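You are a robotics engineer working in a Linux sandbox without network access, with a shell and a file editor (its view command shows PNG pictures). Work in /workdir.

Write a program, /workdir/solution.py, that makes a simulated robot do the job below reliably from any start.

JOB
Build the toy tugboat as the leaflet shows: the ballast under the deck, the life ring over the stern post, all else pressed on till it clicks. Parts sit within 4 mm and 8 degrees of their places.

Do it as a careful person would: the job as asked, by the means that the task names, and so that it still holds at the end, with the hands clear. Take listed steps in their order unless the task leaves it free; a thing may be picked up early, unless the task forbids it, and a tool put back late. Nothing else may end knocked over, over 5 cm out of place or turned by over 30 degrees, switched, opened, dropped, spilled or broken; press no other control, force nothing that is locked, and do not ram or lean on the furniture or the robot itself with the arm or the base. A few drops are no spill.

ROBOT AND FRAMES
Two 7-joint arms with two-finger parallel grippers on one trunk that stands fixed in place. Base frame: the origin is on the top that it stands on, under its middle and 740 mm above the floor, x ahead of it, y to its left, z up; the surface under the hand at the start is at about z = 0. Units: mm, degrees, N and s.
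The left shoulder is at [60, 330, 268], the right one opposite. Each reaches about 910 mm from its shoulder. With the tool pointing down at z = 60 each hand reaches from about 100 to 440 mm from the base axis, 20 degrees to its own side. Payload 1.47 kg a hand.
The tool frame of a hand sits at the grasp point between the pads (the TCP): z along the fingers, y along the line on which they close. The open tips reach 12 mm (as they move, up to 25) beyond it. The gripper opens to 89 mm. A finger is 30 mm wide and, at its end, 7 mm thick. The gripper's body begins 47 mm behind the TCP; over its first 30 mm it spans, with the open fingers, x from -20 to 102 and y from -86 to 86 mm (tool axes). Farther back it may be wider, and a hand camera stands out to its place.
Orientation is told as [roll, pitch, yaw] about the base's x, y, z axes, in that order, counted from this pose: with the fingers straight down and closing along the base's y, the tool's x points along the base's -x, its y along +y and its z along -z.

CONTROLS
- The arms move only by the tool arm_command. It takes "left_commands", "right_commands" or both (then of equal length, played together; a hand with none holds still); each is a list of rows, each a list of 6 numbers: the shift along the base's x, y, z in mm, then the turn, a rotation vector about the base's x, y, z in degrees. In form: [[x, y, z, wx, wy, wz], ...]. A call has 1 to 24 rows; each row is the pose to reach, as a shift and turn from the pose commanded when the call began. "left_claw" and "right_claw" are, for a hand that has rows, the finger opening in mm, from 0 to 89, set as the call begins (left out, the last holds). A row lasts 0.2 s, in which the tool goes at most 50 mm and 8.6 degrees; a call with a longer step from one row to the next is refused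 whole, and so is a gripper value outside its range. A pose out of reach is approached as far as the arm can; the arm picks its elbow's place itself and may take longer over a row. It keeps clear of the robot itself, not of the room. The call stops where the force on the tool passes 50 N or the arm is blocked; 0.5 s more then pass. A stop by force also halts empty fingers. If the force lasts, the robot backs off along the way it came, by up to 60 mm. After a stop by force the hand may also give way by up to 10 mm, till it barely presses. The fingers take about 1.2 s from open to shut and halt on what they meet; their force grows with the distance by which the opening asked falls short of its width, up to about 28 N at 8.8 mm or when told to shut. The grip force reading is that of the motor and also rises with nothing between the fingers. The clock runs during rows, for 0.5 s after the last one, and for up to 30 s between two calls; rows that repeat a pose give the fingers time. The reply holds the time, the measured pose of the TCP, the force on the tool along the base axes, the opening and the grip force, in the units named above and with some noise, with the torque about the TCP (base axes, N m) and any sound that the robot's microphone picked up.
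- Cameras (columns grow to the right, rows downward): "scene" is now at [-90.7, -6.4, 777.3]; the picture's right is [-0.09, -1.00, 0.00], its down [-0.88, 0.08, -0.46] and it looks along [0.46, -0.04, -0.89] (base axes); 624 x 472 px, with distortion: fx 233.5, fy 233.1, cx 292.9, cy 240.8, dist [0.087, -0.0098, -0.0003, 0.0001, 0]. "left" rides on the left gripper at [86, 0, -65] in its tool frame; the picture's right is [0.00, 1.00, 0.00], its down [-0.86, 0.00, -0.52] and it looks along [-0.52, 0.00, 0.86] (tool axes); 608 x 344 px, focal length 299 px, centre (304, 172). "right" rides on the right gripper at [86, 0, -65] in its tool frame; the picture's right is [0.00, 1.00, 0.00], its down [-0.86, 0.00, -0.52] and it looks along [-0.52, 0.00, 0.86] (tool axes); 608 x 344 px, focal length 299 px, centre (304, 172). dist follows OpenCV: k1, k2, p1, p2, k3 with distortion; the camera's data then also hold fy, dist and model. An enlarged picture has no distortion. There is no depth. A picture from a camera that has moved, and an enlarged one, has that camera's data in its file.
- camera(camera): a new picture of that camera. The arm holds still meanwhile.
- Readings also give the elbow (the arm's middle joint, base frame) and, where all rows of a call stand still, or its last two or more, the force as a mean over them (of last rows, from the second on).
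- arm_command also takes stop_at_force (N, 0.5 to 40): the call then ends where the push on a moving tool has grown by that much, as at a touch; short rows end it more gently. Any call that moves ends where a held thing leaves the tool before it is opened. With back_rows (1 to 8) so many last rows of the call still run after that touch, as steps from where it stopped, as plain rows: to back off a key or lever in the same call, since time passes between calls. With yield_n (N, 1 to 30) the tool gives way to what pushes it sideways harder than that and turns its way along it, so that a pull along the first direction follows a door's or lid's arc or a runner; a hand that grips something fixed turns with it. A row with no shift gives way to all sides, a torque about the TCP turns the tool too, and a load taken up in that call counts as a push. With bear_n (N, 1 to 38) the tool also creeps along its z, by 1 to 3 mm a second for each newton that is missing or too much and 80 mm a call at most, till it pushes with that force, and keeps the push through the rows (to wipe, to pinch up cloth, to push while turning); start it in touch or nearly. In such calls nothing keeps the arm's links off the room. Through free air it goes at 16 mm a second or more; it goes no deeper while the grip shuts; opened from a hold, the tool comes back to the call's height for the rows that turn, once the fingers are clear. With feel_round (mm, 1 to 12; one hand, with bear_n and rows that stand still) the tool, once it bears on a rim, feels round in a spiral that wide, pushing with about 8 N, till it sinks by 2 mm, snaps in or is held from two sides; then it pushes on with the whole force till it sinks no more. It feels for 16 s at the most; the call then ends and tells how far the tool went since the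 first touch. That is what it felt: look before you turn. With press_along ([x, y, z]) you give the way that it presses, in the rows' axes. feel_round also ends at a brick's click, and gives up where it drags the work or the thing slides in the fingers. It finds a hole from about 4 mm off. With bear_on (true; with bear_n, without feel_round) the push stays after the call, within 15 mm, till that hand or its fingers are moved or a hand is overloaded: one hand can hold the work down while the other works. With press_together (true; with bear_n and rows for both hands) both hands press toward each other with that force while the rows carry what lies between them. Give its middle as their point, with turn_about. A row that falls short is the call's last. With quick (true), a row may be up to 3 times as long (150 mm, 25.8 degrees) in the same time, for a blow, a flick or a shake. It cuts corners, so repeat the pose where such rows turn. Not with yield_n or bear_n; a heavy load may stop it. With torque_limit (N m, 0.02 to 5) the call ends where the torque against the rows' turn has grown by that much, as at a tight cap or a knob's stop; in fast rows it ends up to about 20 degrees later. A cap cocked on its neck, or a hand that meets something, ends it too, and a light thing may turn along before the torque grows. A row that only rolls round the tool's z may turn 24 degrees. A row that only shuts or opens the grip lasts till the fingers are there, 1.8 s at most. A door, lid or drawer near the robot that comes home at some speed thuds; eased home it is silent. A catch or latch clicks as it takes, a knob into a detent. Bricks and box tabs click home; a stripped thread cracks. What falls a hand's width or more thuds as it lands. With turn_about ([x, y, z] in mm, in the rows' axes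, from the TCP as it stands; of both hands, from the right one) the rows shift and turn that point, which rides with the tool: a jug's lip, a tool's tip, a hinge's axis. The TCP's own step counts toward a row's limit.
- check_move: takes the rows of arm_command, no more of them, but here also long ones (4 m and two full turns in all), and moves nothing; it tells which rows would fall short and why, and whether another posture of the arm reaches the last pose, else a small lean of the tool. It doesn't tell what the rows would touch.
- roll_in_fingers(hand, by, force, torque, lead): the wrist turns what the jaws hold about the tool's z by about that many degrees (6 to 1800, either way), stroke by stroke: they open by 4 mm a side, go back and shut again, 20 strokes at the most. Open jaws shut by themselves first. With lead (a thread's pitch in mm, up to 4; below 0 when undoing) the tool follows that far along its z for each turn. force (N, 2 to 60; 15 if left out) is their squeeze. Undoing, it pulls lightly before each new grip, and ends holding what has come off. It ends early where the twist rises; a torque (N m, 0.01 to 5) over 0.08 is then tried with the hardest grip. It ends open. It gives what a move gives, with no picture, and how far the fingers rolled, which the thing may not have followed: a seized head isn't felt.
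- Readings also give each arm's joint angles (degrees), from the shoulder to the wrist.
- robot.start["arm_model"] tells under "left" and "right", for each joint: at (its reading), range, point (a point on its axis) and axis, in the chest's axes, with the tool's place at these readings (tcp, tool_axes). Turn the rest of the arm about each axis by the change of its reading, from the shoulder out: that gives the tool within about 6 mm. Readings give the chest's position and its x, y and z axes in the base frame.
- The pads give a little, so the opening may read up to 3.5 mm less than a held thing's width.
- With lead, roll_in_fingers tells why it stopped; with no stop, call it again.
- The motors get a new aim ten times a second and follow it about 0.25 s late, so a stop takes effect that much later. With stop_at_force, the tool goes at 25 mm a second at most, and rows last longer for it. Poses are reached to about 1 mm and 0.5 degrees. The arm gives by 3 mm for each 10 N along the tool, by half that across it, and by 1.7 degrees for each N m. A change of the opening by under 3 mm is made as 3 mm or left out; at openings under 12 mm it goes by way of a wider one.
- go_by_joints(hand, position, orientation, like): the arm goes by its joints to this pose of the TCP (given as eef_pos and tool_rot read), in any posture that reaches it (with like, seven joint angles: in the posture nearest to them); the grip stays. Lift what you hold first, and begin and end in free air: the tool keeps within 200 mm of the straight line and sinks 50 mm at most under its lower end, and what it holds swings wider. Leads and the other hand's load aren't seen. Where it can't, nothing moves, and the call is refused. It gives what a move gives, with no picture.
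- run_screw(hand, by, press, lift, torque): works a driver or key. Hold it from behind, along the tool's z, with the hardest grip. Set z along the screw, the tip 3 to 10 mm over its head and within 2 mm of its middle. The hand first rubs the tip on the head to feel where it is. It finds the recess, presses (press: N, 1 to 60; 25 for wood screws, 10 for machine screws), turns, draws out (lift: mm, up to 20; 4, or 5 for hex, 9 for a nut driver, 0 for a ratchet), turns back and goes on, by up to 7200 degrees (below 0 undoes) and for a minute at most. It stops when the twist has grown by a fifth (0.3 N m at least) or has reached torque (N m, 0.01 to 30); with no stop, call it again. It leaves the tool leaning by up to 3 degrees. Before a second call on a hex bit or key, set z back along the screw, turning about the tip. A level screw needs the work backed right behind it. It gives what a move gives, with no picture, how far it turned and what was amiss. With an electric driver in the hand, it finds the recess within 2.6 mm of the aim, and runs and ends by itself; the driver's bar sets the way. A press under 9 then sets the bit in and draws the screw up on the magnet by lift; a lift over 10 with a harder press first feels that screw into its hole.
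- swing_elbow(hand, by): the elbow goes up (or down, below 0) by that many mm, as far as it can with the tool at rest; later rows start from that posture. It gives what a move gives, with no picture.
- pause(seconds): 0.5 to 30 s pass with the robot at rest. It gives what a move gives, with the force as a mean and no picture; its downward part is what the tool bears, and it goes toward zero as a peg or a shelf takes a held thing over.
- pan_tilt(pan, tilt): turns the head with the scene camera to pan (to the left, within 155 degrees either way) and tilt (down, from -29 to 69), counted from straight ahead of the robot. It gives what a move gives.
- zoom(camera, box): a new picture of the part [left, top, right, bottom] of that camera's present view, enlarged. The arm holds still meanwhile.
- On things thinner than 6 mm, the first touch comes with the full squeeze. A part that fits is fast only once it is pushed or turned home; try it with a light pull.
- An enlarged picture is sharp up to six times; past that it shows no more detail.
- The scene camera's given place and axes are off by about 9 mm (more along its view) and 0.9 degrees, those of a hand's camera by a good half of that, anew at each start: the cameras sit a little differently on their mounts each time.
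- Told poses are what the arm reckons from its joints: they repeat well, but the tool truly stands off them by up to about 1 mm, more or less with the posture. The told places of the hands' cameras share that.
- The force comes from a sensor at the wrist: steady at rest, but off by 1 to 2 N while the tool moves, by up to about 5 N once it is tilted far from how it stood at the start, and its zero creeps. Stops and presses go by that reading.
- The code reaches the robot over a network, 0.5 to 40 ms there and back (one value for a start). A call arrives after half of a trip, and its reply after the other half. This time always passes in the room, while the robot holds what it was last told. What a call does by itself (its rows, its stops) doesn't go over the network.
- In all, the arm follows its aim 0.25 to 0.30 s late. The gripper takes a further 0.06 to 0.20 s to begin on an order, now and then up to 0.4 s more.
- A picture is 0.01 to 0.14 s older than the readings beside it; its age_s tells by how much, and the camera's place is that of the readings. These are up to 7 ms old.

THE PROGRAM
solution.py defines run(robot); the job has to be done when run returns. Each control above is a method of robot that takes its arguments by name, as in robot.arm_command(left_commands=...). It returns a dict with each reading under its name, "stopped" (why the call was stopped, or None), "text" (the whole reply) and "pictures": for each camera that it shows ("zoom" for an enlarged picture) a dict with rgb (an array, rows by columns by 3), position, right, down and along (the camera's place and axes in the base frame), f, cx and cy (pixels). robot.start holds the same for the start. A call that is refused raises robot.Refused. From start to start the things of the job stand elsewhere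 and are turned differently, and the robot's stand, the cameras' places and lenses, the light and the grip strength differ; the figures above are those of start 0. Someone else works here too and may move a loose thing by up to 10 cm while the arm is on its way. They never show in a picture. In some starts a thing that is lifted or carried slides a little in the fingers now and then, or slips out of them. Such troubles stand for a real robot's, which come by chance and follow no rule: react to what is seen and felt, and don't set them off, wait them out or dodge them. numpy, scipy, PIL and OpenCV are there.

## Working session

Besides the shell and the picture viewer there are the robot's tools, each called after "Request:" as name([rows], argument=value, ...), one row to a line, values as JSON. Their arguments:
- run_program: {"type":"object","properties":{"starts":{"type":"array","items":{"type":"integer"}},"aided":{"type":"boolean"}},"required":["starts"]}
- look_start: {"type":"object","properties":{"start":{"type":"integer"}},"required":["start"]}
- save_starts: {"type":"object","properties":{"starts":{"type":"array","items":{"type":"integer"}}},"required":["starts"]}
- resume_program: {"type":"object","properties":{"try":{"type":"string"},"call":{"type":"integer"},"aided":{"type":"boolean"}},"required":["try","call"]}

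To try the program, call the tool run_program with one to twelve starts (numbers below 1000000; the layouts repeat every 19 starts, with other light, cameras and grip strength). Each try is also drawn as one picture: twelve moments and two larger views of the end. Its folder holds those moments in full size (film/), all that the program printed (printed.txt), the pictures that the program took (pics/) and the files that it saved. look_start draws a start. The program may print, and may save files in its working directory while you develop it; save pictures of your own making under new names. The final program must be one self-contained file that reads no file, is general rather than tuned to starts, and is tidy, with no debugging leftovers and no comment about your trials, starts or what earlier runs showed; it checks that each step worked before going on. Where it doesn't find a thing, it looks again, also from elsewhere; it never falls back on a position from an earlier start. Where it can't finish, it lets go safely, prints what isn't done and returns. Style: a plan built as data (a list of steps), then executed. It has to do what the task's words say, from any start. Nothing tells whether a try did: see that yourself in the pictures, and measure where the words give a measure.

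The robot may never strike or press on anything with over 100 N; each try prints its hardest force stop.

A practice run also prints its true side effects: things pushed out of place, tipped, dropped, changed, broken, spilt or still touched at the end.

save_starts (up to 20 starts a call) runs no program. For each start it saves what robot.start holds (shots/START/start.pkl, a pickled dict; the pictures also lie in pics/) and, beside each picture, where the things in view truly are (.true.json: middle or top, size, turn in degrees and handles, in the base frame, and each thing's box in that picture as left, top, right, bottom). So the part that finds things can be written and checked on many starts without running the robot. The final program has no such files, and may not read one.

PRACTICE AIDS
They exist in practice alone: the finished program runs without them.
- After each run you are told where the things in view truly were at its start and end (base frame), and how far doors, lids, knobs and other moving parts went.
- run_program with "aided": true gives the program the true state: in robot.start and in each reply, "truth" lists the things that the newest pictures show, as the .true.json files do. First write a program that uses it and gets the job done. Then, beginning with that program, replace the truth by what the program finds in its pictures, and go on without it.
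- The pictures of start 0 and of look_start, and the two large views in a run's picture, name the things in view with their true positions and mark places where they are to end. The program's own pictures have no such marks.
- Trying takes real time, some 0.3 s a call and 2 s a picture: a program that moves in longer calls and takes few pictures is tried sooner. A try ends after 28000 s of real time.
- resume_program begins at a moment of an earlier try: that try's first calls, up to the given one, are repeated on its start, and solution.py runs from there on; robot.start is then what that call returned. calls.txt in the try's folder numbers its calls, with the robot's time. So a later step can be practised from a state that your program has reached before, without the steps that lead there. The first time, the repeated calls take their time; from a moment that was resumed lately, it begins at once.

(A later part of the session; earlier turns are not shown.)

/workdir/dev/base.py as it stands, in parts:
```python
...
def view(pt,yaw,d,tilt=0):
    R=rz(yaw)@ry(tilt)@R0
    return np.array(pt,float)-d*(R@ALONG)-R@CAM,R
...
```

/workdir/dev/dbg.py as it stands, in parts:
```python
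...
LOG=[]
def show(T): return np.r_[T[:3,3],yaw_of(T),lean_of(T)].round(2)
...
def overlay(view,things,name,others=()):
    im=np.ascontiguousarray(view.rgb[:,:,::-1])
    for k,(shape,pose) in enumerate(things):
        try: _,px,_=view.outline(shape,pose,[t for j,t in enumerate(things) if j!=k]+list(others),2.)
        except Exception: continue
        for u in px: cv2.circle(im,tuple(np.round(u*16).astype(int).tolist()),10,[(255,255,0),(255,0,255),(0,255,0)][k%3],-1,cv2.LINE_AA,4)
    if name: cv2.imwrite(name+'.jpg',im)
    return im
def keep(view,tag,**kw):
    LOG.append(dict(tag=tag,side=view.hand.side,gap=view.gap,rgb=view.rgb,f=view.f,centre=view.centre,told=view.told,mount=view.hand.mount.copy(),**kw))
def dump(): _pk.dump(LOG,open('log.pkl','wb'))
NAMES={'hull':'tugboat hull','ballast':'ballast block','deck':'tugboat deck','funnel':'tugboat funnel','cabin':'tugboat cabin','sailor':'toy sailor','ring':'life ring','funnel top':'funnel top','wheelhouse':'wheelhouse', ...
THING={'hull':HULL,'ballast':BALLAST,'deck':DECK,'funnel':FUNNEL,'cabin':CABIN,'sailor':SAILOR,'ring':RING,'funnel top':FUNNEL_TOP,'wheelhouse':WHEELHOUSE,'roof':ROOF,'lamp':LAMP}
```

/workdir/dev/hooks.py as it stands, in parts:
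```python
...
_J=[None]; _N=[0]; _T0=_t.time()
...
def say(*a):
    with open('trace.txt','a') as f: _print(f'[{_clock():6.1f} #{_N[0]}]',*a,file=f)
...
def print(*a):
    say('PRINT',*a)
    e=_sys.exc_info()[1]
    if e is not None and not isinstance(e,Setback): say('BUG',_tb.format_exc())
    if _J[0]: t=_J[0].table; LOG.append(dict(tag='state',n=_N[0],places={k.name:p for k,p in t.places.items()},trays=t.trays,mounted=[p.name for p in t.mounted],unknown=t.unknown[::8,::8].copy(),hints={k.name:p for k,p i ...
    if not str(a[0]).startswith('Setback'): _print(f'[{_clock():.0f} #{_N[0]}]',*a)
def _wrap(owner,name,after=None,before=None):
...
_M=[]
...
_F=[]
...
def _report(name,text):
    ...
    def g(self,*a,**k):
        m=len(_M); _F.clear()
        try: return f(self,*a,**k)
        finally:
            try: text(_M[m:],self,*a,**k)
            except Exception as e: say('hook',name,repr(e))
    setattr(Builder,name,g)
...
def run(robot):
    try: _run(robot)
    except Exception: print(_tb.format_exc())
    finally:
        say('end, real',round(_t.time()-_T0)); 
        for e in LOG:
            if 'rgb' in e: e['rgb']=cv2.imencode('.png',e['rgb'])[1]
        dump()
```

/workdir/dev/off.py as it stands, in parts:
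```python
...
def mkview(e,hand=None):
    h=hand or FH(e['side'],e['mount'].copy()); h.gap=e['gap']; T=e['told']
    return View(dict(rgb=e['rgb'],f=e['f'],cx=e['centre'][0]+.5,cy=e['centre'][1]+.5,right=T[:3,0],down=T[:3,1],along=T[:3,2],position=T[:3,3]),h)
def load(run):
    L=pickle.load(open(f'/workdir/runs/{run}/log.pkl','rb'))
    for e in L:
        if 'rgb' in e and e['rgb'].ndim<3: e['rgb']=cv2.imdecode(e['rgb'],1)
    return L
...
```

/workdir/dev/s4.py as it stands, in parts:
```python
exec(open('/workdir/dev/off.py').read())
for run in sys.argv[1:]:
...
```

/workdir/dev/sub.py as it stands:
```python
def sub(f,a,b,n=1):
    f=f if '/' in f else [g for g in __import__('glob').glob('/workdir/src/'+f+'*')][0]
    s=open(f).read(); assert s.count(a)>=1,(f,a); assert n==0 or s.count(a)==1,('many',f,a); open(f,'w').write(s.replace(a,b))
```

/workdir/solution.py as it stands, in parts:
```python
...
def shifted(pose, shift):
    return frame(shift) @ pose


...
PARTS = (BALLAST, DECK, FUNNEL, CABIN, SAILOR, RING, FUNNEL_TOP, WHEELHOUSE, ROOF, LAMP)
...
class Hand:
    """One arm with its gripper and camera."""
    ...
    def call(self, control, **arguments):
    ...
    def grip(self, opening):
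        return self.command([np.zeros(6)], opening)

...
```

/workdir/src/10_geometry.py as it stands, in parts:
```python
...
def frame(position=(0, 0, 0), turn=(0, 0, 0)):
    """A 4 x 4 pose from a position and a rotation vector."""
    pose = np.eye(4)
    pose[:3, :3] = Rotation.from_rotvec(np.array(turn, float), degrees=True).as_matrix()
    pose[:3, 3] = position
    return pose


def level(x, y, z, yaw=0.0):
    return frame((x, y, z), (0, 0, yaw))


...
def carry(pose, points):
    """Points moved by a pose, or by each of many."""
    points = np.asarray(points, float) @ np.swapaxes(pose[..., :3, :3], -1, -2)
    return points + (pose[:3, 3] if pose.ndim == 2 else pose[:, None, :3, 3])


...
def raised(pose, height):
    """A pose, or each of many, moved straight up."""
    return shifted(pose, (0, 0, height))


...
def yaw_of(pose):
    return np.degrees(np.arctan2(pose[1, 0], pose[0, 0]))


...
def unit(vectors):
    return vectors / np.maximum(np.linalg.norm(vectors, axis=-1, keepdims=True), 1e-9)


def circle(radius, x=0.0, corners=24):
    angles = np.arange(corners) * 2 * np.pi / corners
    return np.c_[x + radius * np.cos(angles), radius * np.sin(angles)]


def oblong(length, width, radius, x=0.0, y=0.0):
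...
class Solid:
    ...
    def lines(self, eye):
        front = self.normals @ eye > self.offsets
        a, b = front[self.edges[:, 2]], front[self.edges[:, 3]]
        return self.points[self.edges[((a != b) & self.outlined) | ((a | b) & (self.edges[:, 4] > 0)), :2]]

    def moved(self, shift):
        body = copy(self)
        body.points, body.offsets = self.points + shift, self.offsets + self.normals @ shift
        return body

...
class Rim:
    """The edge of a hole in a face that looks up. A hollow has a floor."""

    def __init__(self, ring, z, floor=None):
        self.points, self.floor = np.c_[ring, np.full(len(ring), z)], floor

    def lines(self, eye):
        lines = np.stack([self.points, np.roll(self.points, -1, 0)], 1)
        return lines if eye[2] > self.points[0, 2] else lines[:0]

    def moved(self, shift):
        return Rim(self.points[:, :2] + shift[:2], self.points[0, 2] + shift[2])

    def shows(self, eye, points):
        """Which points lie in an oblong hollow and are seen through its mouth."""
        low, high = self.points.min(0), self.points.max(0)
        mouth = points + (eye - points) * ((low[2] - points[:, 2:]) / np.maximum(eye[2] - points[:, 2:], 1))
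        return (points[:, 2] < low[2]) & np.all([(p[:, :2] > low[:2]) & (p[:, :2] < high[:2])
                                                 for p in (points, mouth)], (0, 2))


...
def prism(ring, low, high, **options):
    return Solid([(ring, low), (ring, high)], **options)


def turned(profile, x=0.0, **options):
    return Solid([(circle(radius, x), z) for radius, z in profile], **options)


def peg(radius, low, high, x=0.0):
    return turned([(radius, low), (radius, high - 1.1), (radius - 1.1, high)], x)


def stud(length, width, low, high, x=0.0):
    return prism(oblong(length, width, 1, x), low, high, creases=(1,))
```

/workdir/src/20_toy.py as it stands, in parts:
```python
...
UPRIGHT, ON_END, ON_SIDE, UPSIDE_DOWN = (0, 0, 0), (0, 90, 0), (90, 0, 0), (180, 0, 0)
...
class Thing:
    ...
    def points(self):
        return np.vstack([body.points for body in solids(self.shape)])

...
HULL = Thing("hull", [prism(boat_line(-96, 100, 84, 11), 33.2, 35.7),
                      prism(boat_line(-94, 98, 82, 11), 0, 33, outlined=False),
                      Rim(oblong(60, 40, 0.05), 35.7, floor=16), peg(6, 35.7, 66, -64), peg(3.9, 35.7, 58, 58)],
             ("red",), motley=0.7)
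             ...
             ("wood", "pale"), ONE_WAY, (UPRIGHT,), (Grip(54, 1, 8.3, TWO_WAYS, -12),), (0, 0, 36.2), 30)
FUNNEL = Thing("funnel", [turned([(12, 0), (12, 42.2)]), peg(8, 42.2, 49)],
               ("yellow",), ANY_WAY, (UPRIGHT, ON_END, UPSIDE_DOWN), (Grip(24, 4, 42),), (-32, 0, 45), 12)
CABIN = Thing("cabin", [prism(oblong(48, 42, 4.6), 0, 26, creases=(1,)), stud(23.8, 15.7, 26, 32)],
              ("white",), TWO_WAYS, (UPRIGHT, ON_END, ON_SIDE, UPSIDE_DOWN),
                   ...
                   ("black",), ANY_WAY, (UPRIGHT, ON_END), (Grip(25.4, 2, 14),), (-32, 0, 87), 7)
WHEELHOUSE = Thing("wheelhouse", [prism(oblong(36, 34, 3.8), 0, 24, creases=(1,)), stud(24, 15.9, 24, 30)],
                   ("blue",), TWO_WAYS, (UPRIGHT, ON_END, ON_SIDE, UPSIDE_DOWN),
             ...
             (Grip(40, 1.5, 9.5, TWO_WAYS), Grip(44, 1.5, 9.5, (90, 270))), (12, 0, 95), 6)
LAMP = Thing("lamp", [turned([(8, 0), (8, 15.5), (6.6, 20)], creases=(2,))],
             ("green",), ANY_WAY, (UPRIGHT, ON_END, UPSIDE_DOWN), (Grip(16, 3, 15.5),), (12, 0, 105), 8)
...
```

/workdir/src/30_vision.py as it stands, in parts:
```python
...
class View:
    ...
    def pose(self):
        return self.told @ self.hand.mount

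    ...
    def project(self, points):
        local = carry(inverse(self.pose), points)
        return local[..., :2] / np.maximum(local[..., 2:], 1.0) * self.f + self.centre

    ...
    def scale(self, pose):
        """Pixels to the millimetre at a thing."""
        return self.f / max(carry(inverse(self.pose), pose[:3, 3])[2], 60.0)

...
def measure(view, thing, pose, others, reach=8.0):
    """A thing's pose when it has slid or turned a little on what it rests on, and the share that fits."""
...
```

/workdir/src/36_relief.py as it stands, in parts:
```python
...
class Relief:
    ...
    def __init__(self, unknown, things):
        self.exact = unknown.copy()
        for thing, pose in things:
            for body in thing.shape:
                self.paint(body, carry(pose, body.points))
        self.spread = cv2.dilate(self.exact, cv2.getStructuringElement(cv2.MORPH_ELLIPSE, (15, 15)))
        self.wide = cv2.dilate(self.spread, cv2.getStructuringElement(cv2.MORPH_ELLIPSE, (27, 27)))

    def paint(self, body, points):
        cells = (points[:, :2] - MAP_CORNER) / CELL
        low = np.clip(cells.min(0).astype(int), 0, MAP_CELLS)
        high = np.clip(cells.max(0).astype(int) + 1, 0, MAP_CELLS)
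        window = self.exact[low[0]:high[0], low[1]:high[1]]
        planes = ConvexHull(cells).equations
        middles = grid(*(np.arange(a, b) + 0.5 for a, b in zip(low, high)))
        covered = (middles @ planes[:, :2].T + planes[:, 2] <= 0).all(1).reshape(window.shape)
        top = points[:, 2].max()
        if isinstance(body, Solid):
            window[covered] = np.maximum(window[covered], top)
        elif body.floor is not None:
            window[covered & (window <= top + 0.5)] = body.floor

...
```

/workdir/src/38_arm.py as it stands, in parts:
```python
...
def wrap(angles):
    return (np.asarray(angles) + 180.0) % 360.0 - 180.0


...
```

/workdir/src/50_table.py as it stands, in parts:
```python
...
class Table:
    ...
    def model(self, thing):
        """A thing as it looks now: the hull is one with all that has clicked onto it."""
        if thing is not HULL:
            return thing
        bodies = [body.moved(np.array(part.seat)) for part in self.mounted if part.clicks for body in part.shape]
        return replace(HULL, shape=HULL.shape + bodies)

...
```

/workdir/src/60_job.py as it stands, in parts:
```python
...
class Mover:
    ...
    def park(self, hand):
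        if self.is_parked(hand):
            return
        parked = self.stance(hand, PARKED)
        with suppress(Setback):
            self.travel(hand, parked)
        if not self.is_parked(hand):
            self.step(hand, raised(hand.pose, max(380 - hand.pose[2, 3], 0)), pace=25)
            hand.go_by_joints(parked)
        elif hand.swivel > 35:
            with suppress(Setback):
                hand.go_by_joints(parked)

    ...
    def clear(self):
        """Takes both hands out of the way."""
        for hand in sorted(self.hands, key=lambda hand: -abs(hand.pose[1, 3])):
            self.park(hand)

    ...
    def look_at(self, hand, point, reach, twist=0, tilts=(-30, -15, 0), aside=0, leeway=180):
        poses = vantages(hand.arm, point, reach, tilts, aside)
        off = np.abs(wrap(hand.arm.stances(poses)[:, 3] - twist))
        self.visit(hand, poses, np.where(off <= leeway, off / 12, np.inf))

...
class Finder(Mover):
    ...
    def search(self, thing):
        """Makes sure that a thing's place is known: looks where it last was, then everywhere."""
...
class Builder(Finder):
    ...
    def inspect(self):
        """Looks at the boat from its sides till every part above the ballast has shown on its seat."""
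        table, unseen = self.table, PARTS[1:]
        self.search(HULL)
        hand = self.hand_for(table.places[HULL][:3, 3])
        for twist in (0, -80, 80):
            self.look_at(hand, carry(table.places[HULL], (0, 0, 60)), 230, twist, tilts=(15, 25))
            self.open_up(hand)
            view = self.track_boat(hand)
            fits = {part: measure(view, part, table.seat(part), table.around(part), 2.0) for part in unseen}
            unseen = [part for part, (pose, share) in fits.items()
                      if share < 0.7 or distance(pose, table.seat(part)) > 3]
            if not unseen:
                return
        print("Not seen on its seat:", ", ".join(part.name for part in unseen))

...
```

```bash
cd /workdir && for s in 57 74; do echo == $s; sed -n '/MOUNTED wheelhouse/,/MOUNTED lamp/p' runs/019_start$s/trace.txt | cut -c1-200 | grep -v "bear_n\|slip\| hull " | head -40; done; echo == 68;  sed -n '/MOUNTED funnel$/,/held cabin/p' runs/019_start68/trace.txt | cut -c1-200; echo == 73; sed -n '/== ballast/,/== deck/p' runs/019_start73/trace.txt | cut -c1-200 | head -24
```

```text
== 57
[ 433.3 #325] MOUNTED wheelhouse
[ 433.3 #327] == roof right [244. -28.  30. -62.   0.   0.] w 40 top 152.0
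[ 440.9 #329]       at right [244. -28.  89. -62.   0.  -0.] [-44. -35.  20. 171.  17.  43.  50.]
[ 440.9 #331]   locate roof [ 275.91 -444.65    4.2    87.89    0.  ] 0.99 ([275.0, -444.0, 13.0], -92.0, 0)
[ 452.2 #335]   not held roof [ 272.77 -446.44   88.05] [0.24, 0.2] gap 47.9
[ 452.2 #335] PRINT Setback: the fingers didn't get round the roof.
[ 452.2 #337] == roof right [244. -28.  30. 116.   0.   0.] w 40 top 138.0
[ 459.7 #339]       at right [244. -28.  89. 116.  -0.   0.] [  -8.  -35.  -24.  171.  -20.   43. -101.]
[ 459.7 #341]   locate roof [ 247.78 -390.47    4.2    88.58    0.  ] 0.99 ([248.0, -390.0, 13.0], -91.0, 0)
[ 459.7 #341]   not held roof [ 250.09 -389.8  -135.09] [0.18, 0.3] gap 47.9
[ 459.7 #341] PRINT Setback: the roof needs another grasp.
[ 459.7 #343] == roof right [198. -19.  33. -73.  14.   0.] w 40 top 140.0
[ 470.5 #346]       at right [198. -19.  92. -73.  14.  -0.] [-41. -41.  12. 174.  25.  57.  44.]
[ 470.5 #348]   locate roof [ 247.87 -390.54    4.2    88.57    0.  ] 0.99 ([248.0, -390.0, 13.0], -91.0, 0)
[ 482.5 #354]   held roof [ 247.93 -391.06   88.28] [1.0, 0.99] gap 40.0
[ 490.9 #358]       at right [308.  61. 152.  34.  14.   0.] [ 23. -21.  42. 145.   6.  63. -37.]
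[ 490.9 #358]   insert roof [308.  61. 123.  34.  14.  -0.] [ 23. -21.  42. 145.   6.  63. -37.]
[ 494.1 #363]   offset roof [ 0.2  0.5 16.3]
[ 499.9 #365]     right {'stop_at_force': 3} stop [207.5 -61.4 124.8] F [-0.3 -0.2  0.1] gap 40.0 []
[ 499.9 #366]   offset roof [-0.1  0.2  1.8]
[ 539.4 #373]   seat roof [ 1.43 -0.37  0.   -0.   -0.   -0.48] 0.97 ([206.0, -64.0, 106.0], 94.0, 0)
[ 539.4 #373]   top press roof
[ 543.8 #376]       at right [303.  61. 182.  30.  -0.  -0.] [ 29. -35.  30. 152.  19.  60. -46.]
[ 543.8 #377]   seat roof [ 0.89 -0.37  0.   -0.   -0.   -0.7 ] 0.95 ([206.0, -64.0, 106.0], 94.0, 0)
[ 548.6 #379]     right {'stop_at_force': 3} stop [207.4 -64.9 139.4] F [-0.3 -0.2  0.1] gap 0.0 []
[ 556.3 #385]   seat roof [ 0.11  0.02  0.   -0.   -0.   -0.52] 0.95 ([206.0, -65.0, 104.0], 94.0, 0)
[ 556.3 #385] MOUNTED roof
[ 556.3 #387] == lamp right [176. -39.  35.  -6.  14.  -0.] w 16 top 187.0
[ 564.6 #389]       at right [176. -39.  95.  -5.  14.   0.] [-39. -38.  -2. 172.   0.  61.   4.]
[ 564.6 #391]   locate lamp [ 195.18 -441.13   24.2    -4.45  180.  ] 0.91 ([194.0, -439.0, 15.0], -92.0, 0)
[ 575.8 #397]   held lamp [ 193.4  -440.27   -0.  ] [0.99, 0.93] gap 15.8
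[ 581.4 #400]       at right [305.  61. 165.   4.  14.  -0.] [ 13. -23.  46. 142.  15.  69. -17.]
[ 581.4 #400]   insert lamp [305.  61. 136.   4.  14.  -0.] [ 13. -23.  46. 142.  15.  69. -17.]
[ 584.5 #405]   offset lamp [-0.3  0.8 17.3]
[ 590.5 #407]     right {'stop_at_force': 3} stop [208.7 -62.5 137.2] F [-0.4 -0.4  0.2] gap 15.8 []
[ 590.5 #408]   offset lamp [0.6 0.2 1.5]
[ 597.5 #412] MOUNTED lamp
== 74
[ 455.2 #336] MOUNTED wheelhouse
[ 455.2 #338] == roof left [615. -71.  30. -19.   0.   0.] w 40 top 153.0
[ 461.7 #340]       at left [615. -71.  89. -19.  -0.   0.] [ 40.  44.  41.  88. -32.  60.  -0.]
[ 461.7 #342]   locate roof [ 257.39 -254.28    4.2    87.03    0.  ] 0.98 ([258.0, -253.0, 13.0], -93.0, 0)
[ 472.7 #346]   not held roof [ 254.98 -256.95   88.38] [0.35, 0.28] gap 48.1
[ 472.7 #346] PRINT Setback: the fingers didn't get round the roof.
[ 472.7 #348] == roof left [617. -71.  30. 158.   0.  -0.] w 40 top 137.0
[ 480.9 #350]       at left [617. -71.  90. 158.   0.   0.] [ 62.  37.  12.  89.  -9.  55. 163.]
[ 480.9 #352]   locate roof [ 238.38 -200.24    4.2    89.68    0.  ] 0.98 ([239.0, -199.0, 13.0], -90.0, 0)
[ 480.9 #352]   not held roof [ 237.33 -197.71 -159.39] [0.22, 0.34] gap 48.1
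[ 480.9 #352] PRINT Setback: the roof needs another grasp.
[ 480.9 #354] == roof left [560. -71.  30. -19.  -0.  -0.] w 40 top 137.0
[ 491.6 #357]       at left [559. -71.  90. -19.   0.   0.] [ 35.  34.  42. 104. -28.  53.  -1.]
[ 491.6 #359]   locate roof [ 238.38 -200.71    4.2    89.72    0.  ] 0.98 ([239.0, -199.0, 13.0], -90.0, 0)
[ 534.4 #365]   held roof [ 239.31 -201.04   89.43] [1.0, 1.0] gap 40.1
[ 540.2 #368]       at left [224. -55. 148.  85.  -0.  -0.] [ 21. -57.  34. 168.  30.  68.  59.]
[ 540.2 #368]   insert roof [224. -54. 120.  85.  -0.   0.] [ 21. -57.  34. 168.  30.  68.  59.]
[ 543.6 #373]   offset roof [ 0.4  0.3 15.5]
[ 548.0 #375]     left {'stop_at_force': 3} stop [189.6 147.5 125.7] F [0.1 0.3 0.6] gap 40.1 []
[ 548.0 #376]   offset roof [-0.6  0.2  5.2]
[ 554.5 #377]     left {'stop_at_force': 10}  [190.  147.4 123.8] F [-0.1  0.1 -0.4] gap 40.1 []
[ 556.2 #378]     left {'stop_at_force': 3} stop [190.  147.4 122.2] F [-0.2  0.2  0.4] gap 40.1 []
[ 556.2 #379]   offset roof [-0.3  0.2  1.8]
[ 566.4 #385] MOUNTED roof
[ 574.4 #389]   elbow left [  3. -46. -54. 113. -36.  97.  34.] [-44. -22. -29. 116. -11.  84.  10.] 0.5 1.8
[ 574.4 #389]       at left [380.  80. 349.   0.  -0.   0.] [-44. -22. -29. 116. -11.  84.  10.]
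[ 574.4 #391]     cannot right 20 right hand would fall short: row 19, 20 (row 19: the arm would meet the other arm; short by 8.0 mm and 1.0 degrees; no clear posture reaches the last pose from here; 
[ 574.4 #392]     cannot right 20 right hand would fall short: row 19, 20 (row 19: the arm would meet the other arm; short by 7.0 mm and 0.0 degrees; no clear posture reaches the last pose from here; 
[ 574.4 #393]     cannot right 20 right hand would fall short: row 19, 20 (row 19: the arm would meet the other arm; short by 7.0 mm and 0.0 degrees; no clear posture reaches the last pose from here; 
[ 574.4 #395] == lamp right [142.  35.  36.  -5.  21.  -0.] w 16 top 350.0
[ 582.5 #397]       at right [141.  36.  96.  -6.  21.  -0.] [ -0. -47.  38. 171.  26.  75. -19.]
[ 582.5 #399]   locate lamp [ 176.44 -245.68    4.2     0.      0.  ] 1.0 ([176.0, -247.0, 15.0], -93.0, 0)
[ 594.7 #405]   held lamp [ 175.79 -245.49   -0.  ] [0.97, 0.99] gap 16.0
[ 599.5 #408]       at right [495.  75. 166.   1.  21.   0.] [ 32.  38.  56.  91. -26.  89.  18.]
[ 599.5 #408]   insert lamp [495.  75. 136.   0.  21.   0.] [ 32.  38.  56.  91. -26.  89.  18.]
[ 602.7 #412] PRINT Setback: the right hand fell short of its aim.
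[ 602.7 #413]     cannot right 10 right hand would fall short: row 10 (row 10: the arm would meet the other arm; short by 29.0 mm and 0.0 degrees; no clear posture reaches the last pose from here; it 
[ 602.7 #414]     cannot right 10 right hand would fall short: row 2, 3, 4, 5, 6, 7, 8, 10 (row 2: the arm would meet the other arm; short by 12.0 mm and 0.0 degrees; no clear posture reaches the last
[ 602.7 #415]     cannot right 10 right hand would fall short: row 9, 10 (row 9: the arm would meet the other arm; short by 4.0 mm and 0.0 degrees; no clear posture reaches the last pose from here; it
[ 602.7 #416]     cannot right 10 right hand would fall short: row 3, 4, 5, 6, 7, 8, 9, 10 (row 3: the arm would meet the other arm; short by 0.0 mm and 4.0 degrees; no clear posture reaches the last 
== 68
[ 211.6 #150] MOUNTED funnel
[ 211.6 #152] == cabin left [394. -59.  38.  14.   0.   0.] w 42 top 144.0
[ 215.5 #154]       at left [394. -59.  97.  14.   0.  -0.] [ 26.  -2.  34. 143.   2.  39.  12.]
[ 215.5 #156]   locate cabin [262.96  -6.45   4.2   45.09   0.  ] 0.97 ([263.0, -6.0, 20.0], -135.0, 0)
[ 215.5 #156]   not held cabin [263.74  -7.86  50.47] [0.29, 0.38] gap 49.5
== 73
[  97.1 #71] == ballast left [178.  29.  43. -29.  28.   0.] w 14 top 169.0
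[ 105.2 #73]       at left [178.  29. 104. -29.  28.  -0.] [  6. -26. -26. 161. -18.  72.  -4.]
[ 105.2 #75]   locate ballast [215.85 416.21   4.2   79.64   0.  ] 0.97 ([214.0, 417.0, 13.0], -100.0, 0)
[ 115.7 #81]   held ballast [216.92 415.38  80.06] [0.69, 0.72] gap 14.1
[ 118.6 #84]       at left [369.  11. 122.   4.  28.   0.] [ 10.  13. -23. 120.   5.  77.  -2.]
[ 118.6 #84]   put down [420. 400.   0.  90.   0.]
[ 118.6 #85]   slip ballast [ 0.02  1.62 -1.21 -1.73 -0.35 -0.19] 0.93
[ 121.2 #86]     left {} stopped in row 4 (left hand): the held thing left the tool; the commanded pose is now the measured one [422.6 401.4  69.4] F [-0.7 -1.1  0.3] gap 0.0 ['stopped in row 4 (left 
[ 123.8 #87] PRINT Setback: the ballast slipped out of the fingers.
[ 126.7 #90]       at left [362.  11. 262.   0. -15.  -0.] [  7. -36. -16. 146. -13.  54.  10.]
[ 128.7 #92]   notice ballast[416. 400.   0. 105.   0.]
[ 128.7 #94] == ballast left [363.  11.  35.   4.   0.   0.] w 14 top 262.0
[ 132.4 #96]       at left [362.  11.  95.   4.   0.  -0.] [ 10.  -8. -22. 149.  -4.  38.   7.]
[ 132.4 #98]   locate ballast [416.39 400.94  -0.    99.26   0.  ] 0.98 ([415.0, 402.0, 9.0], -81.0, 0)
[ 142.6 #104]   held ballast [415.98 400.51  98.84] [0.95, 0.95] gap 14.1
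[ 149.8 #108]       at left [ 289.  -63.  119. -136.   -0.    0.] [  85.  -29.  -24.  161.  -16.   47. -124.]
[ 149.8 #108]   insert ballast [ 289.  -63.   51. -136.   -0.    0.] [  85.  -29.  -24.  161.  -16.   47. -124.]
[ 149.8 #109]   slip ballast [ 0.   -0.   -0.99  0.   -0.01 -4.64] 0.96
[ 149.8 #110]   hull [ 193.46   73.66 -108.39] [0.96] ([192.0, 73.0, 33.0], -109.0, 0)
[ 152.3 #113]   slip ballast [-0.   -0.   -0.04 -0.   -0.   -0.09] 0.88
[ 152.3 #113]   hull [ 192.76   73.59 -108.34] [0.91] ([192.0, 73.0, 33.0], -109.0, 0)
[ 152.3 #113]   offset ballast [-0.7  0.6 30. ]
[ 162.6 #116]     left {'stop_at_force': 3} stop [192.8  73.3  52. ] F [0.2 0.2 0.1] gap 14.1 []
[ 162.6 #117]   slip ballast [-0.   -0.   -0.15  0.    0.    0.2 ] 0.77
```

```bash
cd /workdir && cat dev/off.py; cat mont.py | head -20; sed -n '/#412/,/MOUNTED lamp/p' runs/019_start74/trace.txt | cut -c1-170 | grep -v "bear_n" | head -30; cat > dev/l1.py <<'E'
exec(open('dev/off.py').read())
import glob
ims=[]
for r in ['019_start75','019_start57','019_start67','019_start74','019_start58','019_start69']:
    L=load(r)
    e=[e for e in L if e['tag']=='locate lamp'][0]
    v=mkview(e); p=e['things'][0][1]
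    mid=carry(p,LAMP.middle)
    up=level(mid[0],mid[1],4.2)
    q,s=measure(v,LAMP,up,())
    print(r,show(q),s, 'el',np.degrees(np.arcsin(unit(v.pose[:3,3]-mid)[2])))
    im=overlay(v,[(LAMP.shape,q)],None)
    c=v.project(mid).astype(int); 
    raw=np.ascontiguousarray(v.rgb[:,:,::-1])
    f=lambda a:cv2.resize(cv2.getRectSubPix(a,(220,220),tuple(map(float,c))),(300,300),interpolation=cv2.INTER_CUBIC)
    ims.append(np.vstack([f(raw),f(im)]))
cv2.imwrite('/tmp/m.png',np.hstack(ims))
E
python3 dev/l1.py
```

```text
import pickle,time,glob,sys
exec(''.join(open(f).read() for f in sorted(glob.glob('/workdir/src/[1-6]*.py'))))
exec(open('/workdir/dev/dbg.py').read())
class FH:
    def __init__(s,side,mount,gap=89): s.side,s.mount,s.gap=side,mount,gap; s.white=np.ones(3)
def mkview(e,hand=None):
    h=hand or FH(e['side'],e['mount'].copy()); h.gap=e['gap']; T=e['told']
    return View(dict(rgb=e['rgb'],f=e['f'],cx=e['centre'][0]+.5,cy=e['centre'][1]+.5,right=T[:3,0],down=T[:3,1],along=T[:3,2],position=T[:3,3]),h)
def load(run):
    L=pickle.load(open(f'/workdir/runs/{run}/log.pkl','rb'))
    for e in L:
        if 'rgb' in e and e['rgb'].ndim<3: e['rgb']=cv2.imdecode(e['rgb'],1)
    return L
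def tposes(T):
    P={}
    for n,m in NAMES.items():
        if m in T:
            t=T[m]; P[n]=level(*t['centre'][:2],0 if n=='hull' else 4.3,t['yaw'])
            if n=='hull': P[n]=P[n]@frame((-2,0,0))
            if n=='deck': P[n]=P[n]@frame((1,0,0))
    return P
import sys,cv2,numpy as np
def mont(files,out,cols=3,w=624,h=None):
    ims=[cv2.imread(f) if isinstance(f,str) else f for f in files]
    if h is None: h=max(int(i.shape[0]*w/i.shape[1]) for i in ims)
    o=[]
    for f,i in zip(files,ims):
        s=min(w/i.shape[1],h/i.shape[0]); i=cv2.resize(i,None,fx=s,fy=s,interpolation=cv2.INTER_AREA if s<1 else cv2.INTER_CUBIC)
        c=np.zeros((h,w,3),np.uint8); c[:i.shape[0],:i.shape[1]]=i[:h,:w]
        if isinstance(f,str): cv2.putText(c,f.split('/')[-1][:-4],(3,14),0,0.45,(0,255,255),1)
        o.append(c)
    while len(o)%cols:o.append(o[0]*0)
    cv2.imwrite(out,np.vstack([np.hstack(o[k:k+cols]) for k in range(0,len(o),cols)]))
if __name__=='__main__':
    mont(sys.argv[4:],sys.argv[1],int(sys.argv[2]),int(sys.argv[3]))
[ 602.7 #412] PRINT Setback: the right hand fell short of its aim.
[ 602.7 #413]     cannot right 10 right hand would fall short: row 10 (row 10: the arm would meet the other arm; short by 29.0 mm and 0.0 degrees; no clear posture reache
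[ 602.7 #414]     cannot right 10 right hand would fall short: row 2, 3, 4, 5, 6, 7, 8, 10 (row 2: the arm would meet the other arm; short by 12.0 mm and 0.0 degrees; no 
[ 602.7 #415]     cannot right 10 right hand would fall short: row 9, 10 (row 9: the arm would meet the other arm; short by 4.0 mm and 0.0 degrees; no clear posture reach
[ 602.7 #416]     cannot right 10 right hand would fall short: row 3, 4, 5, 6, 7, 8, 9, 10 (row 3: the arm would meet the other arm; short by 0.0 mm and 4.0 degrees; no c
[ 602.7 #417]     cannot right 10 right hand would fall short: row 2, 3, 4, 5, 6, 7, 8, 9, 10 (row 2: the arm would meet the other arm; short by 12.0 mm and 2.0 degrees; 
[ 602.7 #418]     cannot right 10 right hand would fall short: row 9, 10 (row 9: the arm would meet the other arm; short by 12.0 mm and 1.0 degrees; no clear posture reac
[ 606.0 #420]       at right [497.  75. 167. -16.  20.  -0.] [ 31.  36.  54.  93. -20.  85.  30.]
[ 606.0 #420]   insert lamp [497.  75. 137. -15.  21.   0.] [ 31.  36.  54.  93. -20.  85.  30.]
[ 606.0 #421]   slip lamp [ 0.    0.    0.02 -0.   -0.   -0.  ] 0.97
[ 606.0 #422]   hull [ 199.31  157.06 -149.92] [0.96] ([198.0, 156.0, 33.0], -150.0, 0)
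[ 609.0 #425]   slip lamp [-0.   -0.    0.03 -0.    0.    0.  ] 0.97
[ 609.0 #425]   hull [ 199.51  157.07 -149.71] [0.98] ([198.0, 156.0, 33.0], -150.0, 0)
[ 609.0 #425]   offset lamp [-0.  -0.2 18.1]
[ 615.0 #427]     right {'stop_at_force': 3} stop [189.3 150.9 138.7] F [0.4 0.7 0.4] gap 16.0 []
[ 615.0 #428]   slip lamp [ 0.    0.   -0.04 -0.   -0.    0.  ] 0.96
[ 615.0 #428]   hull [ 199.51  156.84 -149.86] [0.99] ([198.0, 156.0, 33.0], -150.0, 0)
[ 615.0 #428]   offset lamp [ 0.8 -0.2  2.1]
[ 624.1 #433] MOUNTED lamp
019_start75 [ 246.02 -418.72    4.2     0.      0.  ] 0.8513513513513513 el 54.062094513347404
019_start57 [ 193.92 -439.76    4.2     0.      0.  ] 0.9054054054054054 el 52.00045746679774
019_start67 [ 200.33 -431.75    4.2     0.      0.  ] 0.8378378378378378 el 50.4861224890399
019_start74 [ 176.44 -245.68    4.2     0.      0.  ] 1.0 el 48.37590557902137
019_start58 [121.3  -34.21   4.2   -0.     0.  ] 0.9324324324324325 el 54.16203811272691
019_start69 [107.14 -52.65   4.2    0.     0.  ] 1.0 el 54.1090343817088
```

View /tmp/m.png

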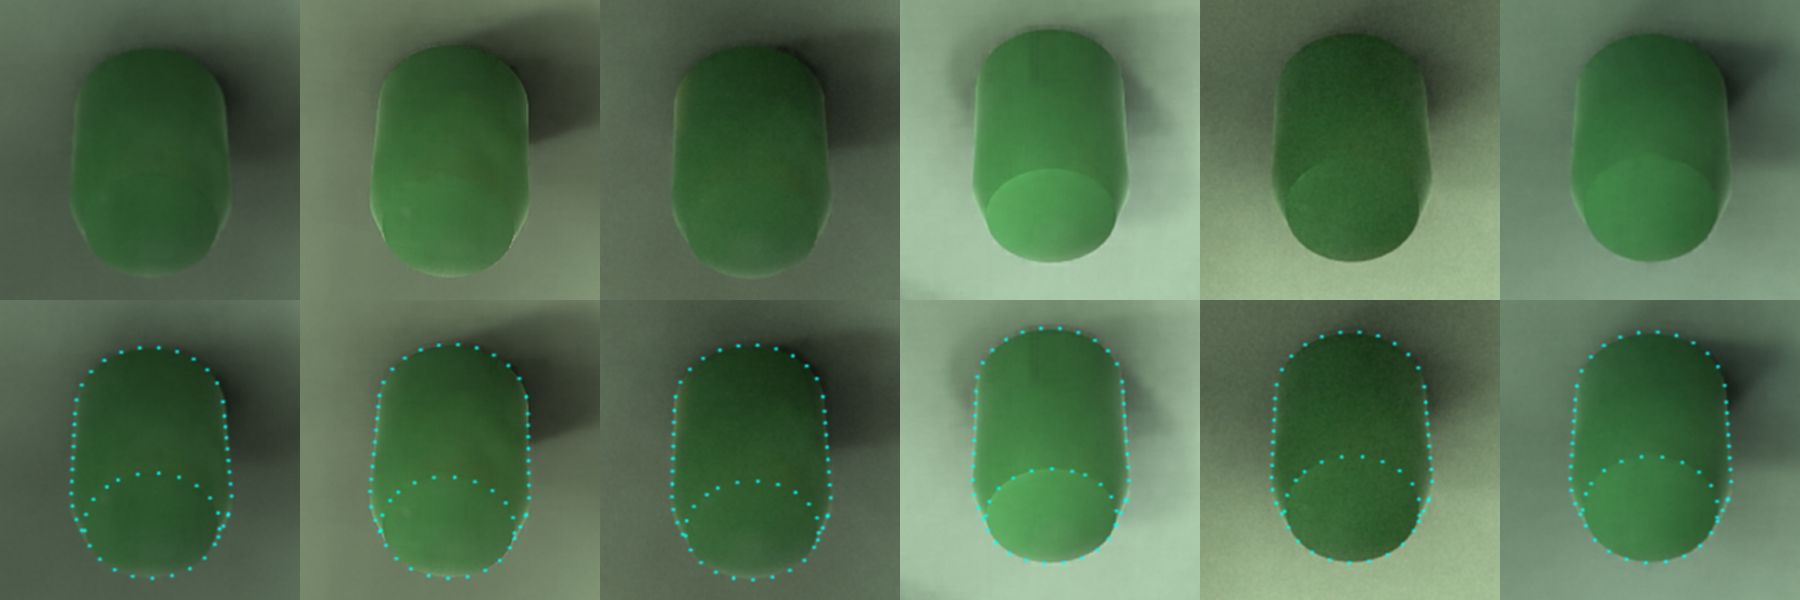

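```bash
cd /workdir && cat > dev/sym.py <<'E'
exec(open('dev/off.py').read())
import re,os
rows={n:[] for n in('cabin','wheelhouse','roof')}
for d in sorted(glob.glob('runs/019_*')+glob.glob('runs/018_*')):
    if not os.path.exists(d+'/log.pkl'): continue
    L=load(d[5:]); tr=open(d+'/trace.txt').read()
    for n in rows:
        for e in L:
            if e['tag']=='locate '+n:
                m=re.search(r'#%d\]   locate %s .*\], (-?[\d.]+), 0\)'%(e['n'],n),tr)
                if not m: continue
                v=mkview(e); p=e['things'][0][1]; mid=carry(p,THING[n].middle); eye=v.pose[:3,3]-mid
                az=wrap(np.degrees(np.arctan2(eye[1],eye[0]))-float(m[1]))
                s=int(v.scale(p)*75)
                im=cv2.resize(cv2.getRectSubPix(np.ascontiguousarray(v.rgb[:,:,::-1]),(s,s),tuple(map(float,v.project(mid)))),(220,220))[::-1,::-1].copy()
                cv2.putText(im,f'{az:.0f}',(3,16),0,0.6,(0,255,255),2); rows[n].append((az,im))
    del L
out=[]
for n,R in rows.items():
    print(n,sorted(round(a) for a,_ in R))
    out.append(np.hstack([min(R,key=lambda r:abs(wrap(r[0]-a)))[1] for a in range(-180,180,45)]))
cv2.imwrite('/tmp/m.png',np.vstack(out))
E
python3 dev/sym.py
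```

```text
cabin [-180, -178, -176, -176, -173, -171, -4, -1, -1, -1, 0, 1, 1, 2, 2, 4, 4, 5, 82, 84, 84, 84, 86, 88, 91, 91, 100, 145, 161, 179]
wheelhouse [-179, -179, -173, -172, -85, -10, -5, -5, -3, -2, -2, -1, -1, 1, 3, 4, 173, 175]
roof [-174, -6, -4, -4, -2, -2, -1, -1, 0, 1, 3, 4, 6, 7, 7, 9, 130, 145, 174, 178, 180]
```

View /tmp/m.png

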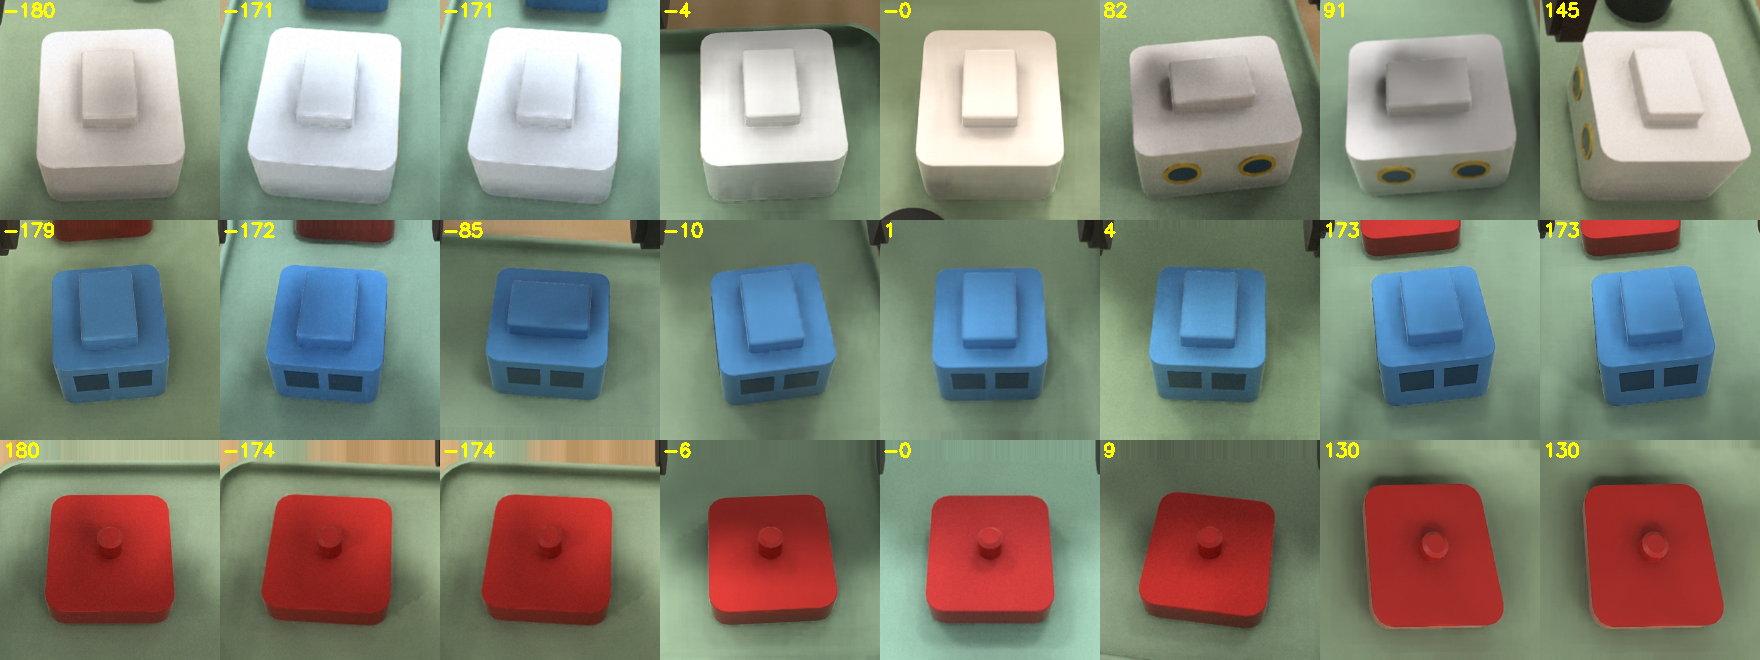

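```bash
cd /workdir && mkdir -p old/src_v5 && cp src/*.py old/src_v5/ && cat dev/sub.py && cat > /tmp/e.py <<'E'
exec(open('dev/sub.py').read())
sub('10','''    """The edge of a hole in a face that looks up. A hollow has a floor."""''','''    """The edge of a hole in a thing's foot or in a face that looks up. A hollow has a floor."""''')
sub('10','''        return lines if eye[2] > self.points[0, 2] else lines[:0]''','''        height = self.points[0, 2]
        return lines if (eye[2] > height) == (height > 0) else lines[:0]''')
sub('36','''            for body in thing.shape:
                self.paint(body, carry(pose, body.points))''','''            for body in thing.shape:
                if isinstance(body, Solid) or body.floor is not None:
                    self.paint(body, carry(pose, body.points))''')
sub('36','''        elif body.floor is not None:
''','''        else:
''')
sub('50','''        bodies = [body.moved(np.array(part.seat)) for part in self.mounted if part.clicks for body in part.shape]''',
'''        bodies = [body.moved(np.array(part.seat)) for part in self.mounted if part.clicks
                  for body in part.shape if body.points[:, 2].max() > 0]''')
sub('20','''[turned([(12, 0), (12, 42.2)]), peg(8, 42.2, 49)]''','''[turned([(12, 0), (12, 42.2)], creases=(0,)), peg(8, 42.2, 49), Rim(circle(6.4), 0)]''')
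sub('20','''[prism(oblong(48, 42, 4.6), 0, 26, creases=(1,)), stud(23.8, 15.7, 26, 32)],''','''[prism(oblong(48, 42, 4.6), 0, 26, creases=(0, 1)), stud(23.8, 15.7, 26, 32),
                        Rim(oblong(31, 23, 1), 0)],''')
sub('20','''[prism(oblong(36, 34, 3.8), 0, 24, creases=(1,)), stud(24, 15.9, 24, 30)],''','''[prism(oblong(36, 34, 3.8), 0, 24, creases=(0, 1)), stud(24, 15.9, 24, 30),
                                  Rim(oblong(25, 17, 1), 0)],''')
sub('20','''(6.6, 20)], creases=(2,))],''','''(6.6, 20)], creases=(0, 2)), Rim(circle(4.5), 0)],''')
sub('60','''            self.look_at(hand, carry(table.places[HULL], (0, 0, 60)), 230, twist, tilts=(15, 25))
''','''            with suppress(Setback):
                self.look_at(hand, carry(table.places[HULL], (0, 0, 60)), 230, twist, tilts=(15, 25))
''')
sub('60','hand.swivel > 35','hand.swivel > 25')
E
python3 /tmp/e.py && python3 - <<'E'
import re
s=open('/workdir/dev/hooks.py').read()
s=s.replace("""        m=len(_M); _F.clear()
        try: return f(self,*a,**k)
        finally:
            try: text(_M[m:],self,*a,**k)
            except Exception as e: say('hook',name,repr(e))""","""        if not _D[0]: _M.clear()
        m=len(_M); _F.clear(); _D[0]+=1
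        try: return f(self,*a,**k)
        finally:
            _D[0]-=1
            try: text(_M[m:],self,*a,**k)
            except Exception as e: say('hook',name,repr(e))""").replace("_F=[]\n","_F=[]; _D=[0]\n")
s=s.replace("""        for e in LOG:
            if 'rgb' in e: e['rgb']=cv2.imencode('.png',e['rgb'])[1]
        dump()""","""        say('peak MB',__import__('resource').getrusage(0).ru_maxrss//1024)""")
s=s.replace("LOG.append(dict(tag='state'","note(dict(tag='state'")
open('/workdir/dev/hooks.py','w').write(s)
s=open('/workdir/dev/dbg.py').read()
s=s.replace("LOG.append(dict(tag=tag,side=view.hand.side,gap=view.gap,rgb=view.rgb,","note(dict(tag=tag,side=view.hand.side,gap=view.gap,rgb=cv2.imencode('.png',view.rgb)[1],").replace("def dump(): _pk.dump(LOG,open('log.pkl','wb'))","def note(e):\n    with open('log.pkl','ab') as f: _pk.dump(e,f)")
open('/workdir/dev/dbg.py','w').write(s)
s=open('/workdir/dev/off.py').read()
s=s.replace("""    L=pickle.load(open(f'/workdir/runs/{run}/log.pkl','rb'))
""","""    L=[]; f=open(f'/workdir/runs/{run}/log.pkl','rb')
    while True:
        try: x=pickle.load(f)
        except EOFError: break
        L+=x if isinstance(x,list) else [x]
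""")
open('/workdir/dev/off.py','w').write(s)
E
cat > dev/l2.py <<'E'
exec(open('dev/off.py').read())
import os
for d in sorted(glob.glob('runs/019_*')):
    if not os.path.exists(d+'/log.pkl'): continue
    L=load(d[5:]); o=[]
    for n in('lamp','funnel','cabin','wheelhouse'):
        e=[e for e in L if e['tag']=='locate '+n][-1]; T=THING[n]
        v=mkview(e); p=e['things'][0][1]; mid=carry(p,T.middle)
        up=level(mid[0],mid[1],4.2,yaw_of(p)); 
        q,s=measure(v,T,up,()); q2,s2=measure(v,T,raised(up@frame(turn=UPSIDE_DOWN),T.height),())
        o.append(f'{n} {s:.2f}/{s2:.2f}')
    print(d,*o)
E
python3 dev/l2.py; grep -n "LOG" dev/hooks.py dev/dbg.py
```

```text
def sub(f,a,b,n=1):
    f=f if '/' in f else [g for g in __import__('glob').glob('/workdir/src/'+f+'*')][0]
    s=open(f).read(); assert s.count(a)>=1,(f,a); assert n==0 or s.count(a)==1,('many',f,a); open(f,'w').write(s.replace(a,b))
runs/019_start57 lamp 0.86/0.63 funnel 1.00/0.51 cabin 0.99/0.50 wheelhouse 1.00/0.53
runs/019_start58 lamp 0.93/0.67 funnel 0.99/0.67 cabin 0.99/0.48 wheelhouse 1.00/0.60
runs/019_start66 lamp 0.93/0.71 funnel 1.00/0.53 cabin 0.97/0.57 wheelhouse 1.00/0.61
runs/019_start67 lamp 0.85/0.61 funnel 0.99/0.63 cabin 0.98/0.56 wheelhouse 0.99/0.53
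runs/019_start68 lamp 0.99/0.66 funnel 1.00/0.52 cabin 0.99/0.42 wheelhouse 0.95/0.54
runs/019_start69 lamp 1.00/0.63 funnel 1.00/0.69 cabin 0.98/0.55 wheelhouse 0.99/0.47
runs/019_start70 lamp 0.96/0.62 funnel 0.99/0.67 cabin 1.00/0.44 wheelhouse 1.00/0.58
runs/019_start74 lamp 1.00/0.65 funnel 0.99/0.69 cabin 0.98/0.50 wheelhouse 0.98/0.61
runs/019_start75 lamp 0.84/0.63 funnel 0.82/0.24 cabin 0.99/0.46 wheelhouse 0.98/0.47
dev/dbg.py:4:LOG=[]
```

```bash
cd /workdir && cat > dev/faults.py <<'E'

# ---- injected faults (development only)
_FT={}
def _seed(r,s,robot):
    rng=np.random.default_rng(int(robot.start['pictures']['scene']['rgb'].sum()))
    order=rng.permutation(len(PARTS))
    _FT.update(rng=rng,drops={PARTS[k] for k in order[:NDROP]},shifts={PARTS[k] for k in order[NDROP:NDROP+NSHIFT]},now=None)
    say('FAULTS drop',[p.name for p in _FT['drops']],'shift',[p.name for p in _FT['shifts']])
_wrap(Builder,'__init__',_seed)
def _deliver(j,mount):
    part,rng=j.load.part,_FT['rng']
    if part in _FT['drops']: _FT['drops'].discard(part); _FT['now']=rng.uniform(0.05,1.0)
    if part in _FT['shifts']:
        _FT['shifts'].discard(part); a,r=rng.uniform(0,6.28),rng.uniform(25,100)
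        j.table.places[HULL]=shifted(j.table.places[HULL],(r*np.cos(a),r*np.sin(a),0))@level(0,0,0,rng.uniform(-10,10)); say('INJECT shift',round(r))
_wrap(Builder,'deliver',before=_deliver)
_follow=Hand.follow
def _f(h,path,claw=None):
    if _FT.get('now') is None: return _follow(h,path,claw)
    k=max(2,int(_FT['now']*len(path))); _FT['now']=None
    _follow(h,path[:k],claw); say('INJECT drop',_J[0].load.part.name,show(_J[0].load.pose).round())
    h.grip(h.gap+12); h.call('pause',seconds=0.6); h.grip(0); return False
Hand.follow=_f
E
cat > build.sh <<'E'
#!/bin/sh
# usage: build.sh [dev [drops shifts]]
cd /workdir
cat src/[1-6]*.py > solution.py
if [ "$1" = dev ]; then cat dev/dbg.py dev/hooks.py >> solution.py; fi
if [ -n "$2" ]; then echo "NDROP,NSHIFT=$2,$3" >> solution.py; cat dev/faults.py >> solution.py; fi
python3 -c "import solution" && rm -rf __pycache__
E
cat dev/sum.py; ./build.sh dev 3 1
```

```text
import sys,re,glob,os
for d in sorted(glob.glob(f'/workdir/runs/{sys.argv[1]}*'),key=lambda s:int(s.split('start')[1])):
    if not os.path.exists(d+'/trace.txt'): continue
    T=open(d+'/trace.txt').read().split('\n'); o=[]; cur=''
    for l in T:
        m=re.match(r'\[\s*([\d.]+) #(\d+)\]\s*(.*)',l)
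        if not m: continue
        t,n,s=m.groups()
        if s.startswith('=='): cur+=re.search(r' (left|right) ',s).group(1)[0].upper()
        elif "'stop_at_force': 10" in s: cur+='~'
        elif 'bear_n' in s and int(re.search(r"n': (\d+)",s).group(1))>9: cur+='b'
        elif s.startswith('put down'): cur+='D'
        elif s.startswith('top press'): cur+='T'
        elif s.startswith('unwound'): cur+='U'
        elif s.startswith('elbow'): cur+='e'
        elif s.startswith('gaze'): cur+='g'
        elif s.startswith('slip'):
            z=float(re.search(r'\[(.*?)\]',s).group(1).split()[2])
            if abs(z)>1.5: cur+=f'({z:.0f})'
        elif s.startswith('MOUNTED'): o.append(s[8:].replace('funnel top','ftop')[:4]+':'+cur); cur=''
        elif s.startswith('PRINT') and 'is built' not in s: cur+=f'<#{n} '+s[6:].replace('Setback: ','').replace('the ','')[:60]+'>'
        elif s.startswith(('BUG','hook')): cur+=f'<#{n} {s[:30]}>'
        if 'snap' in s: cur+='!'
        if 'pop' in s: cur+='POP'
        if 'thud' in s: cur+='*'
    print(os.path.basename(d),f'{t}s',' '.join(o),cur)
```

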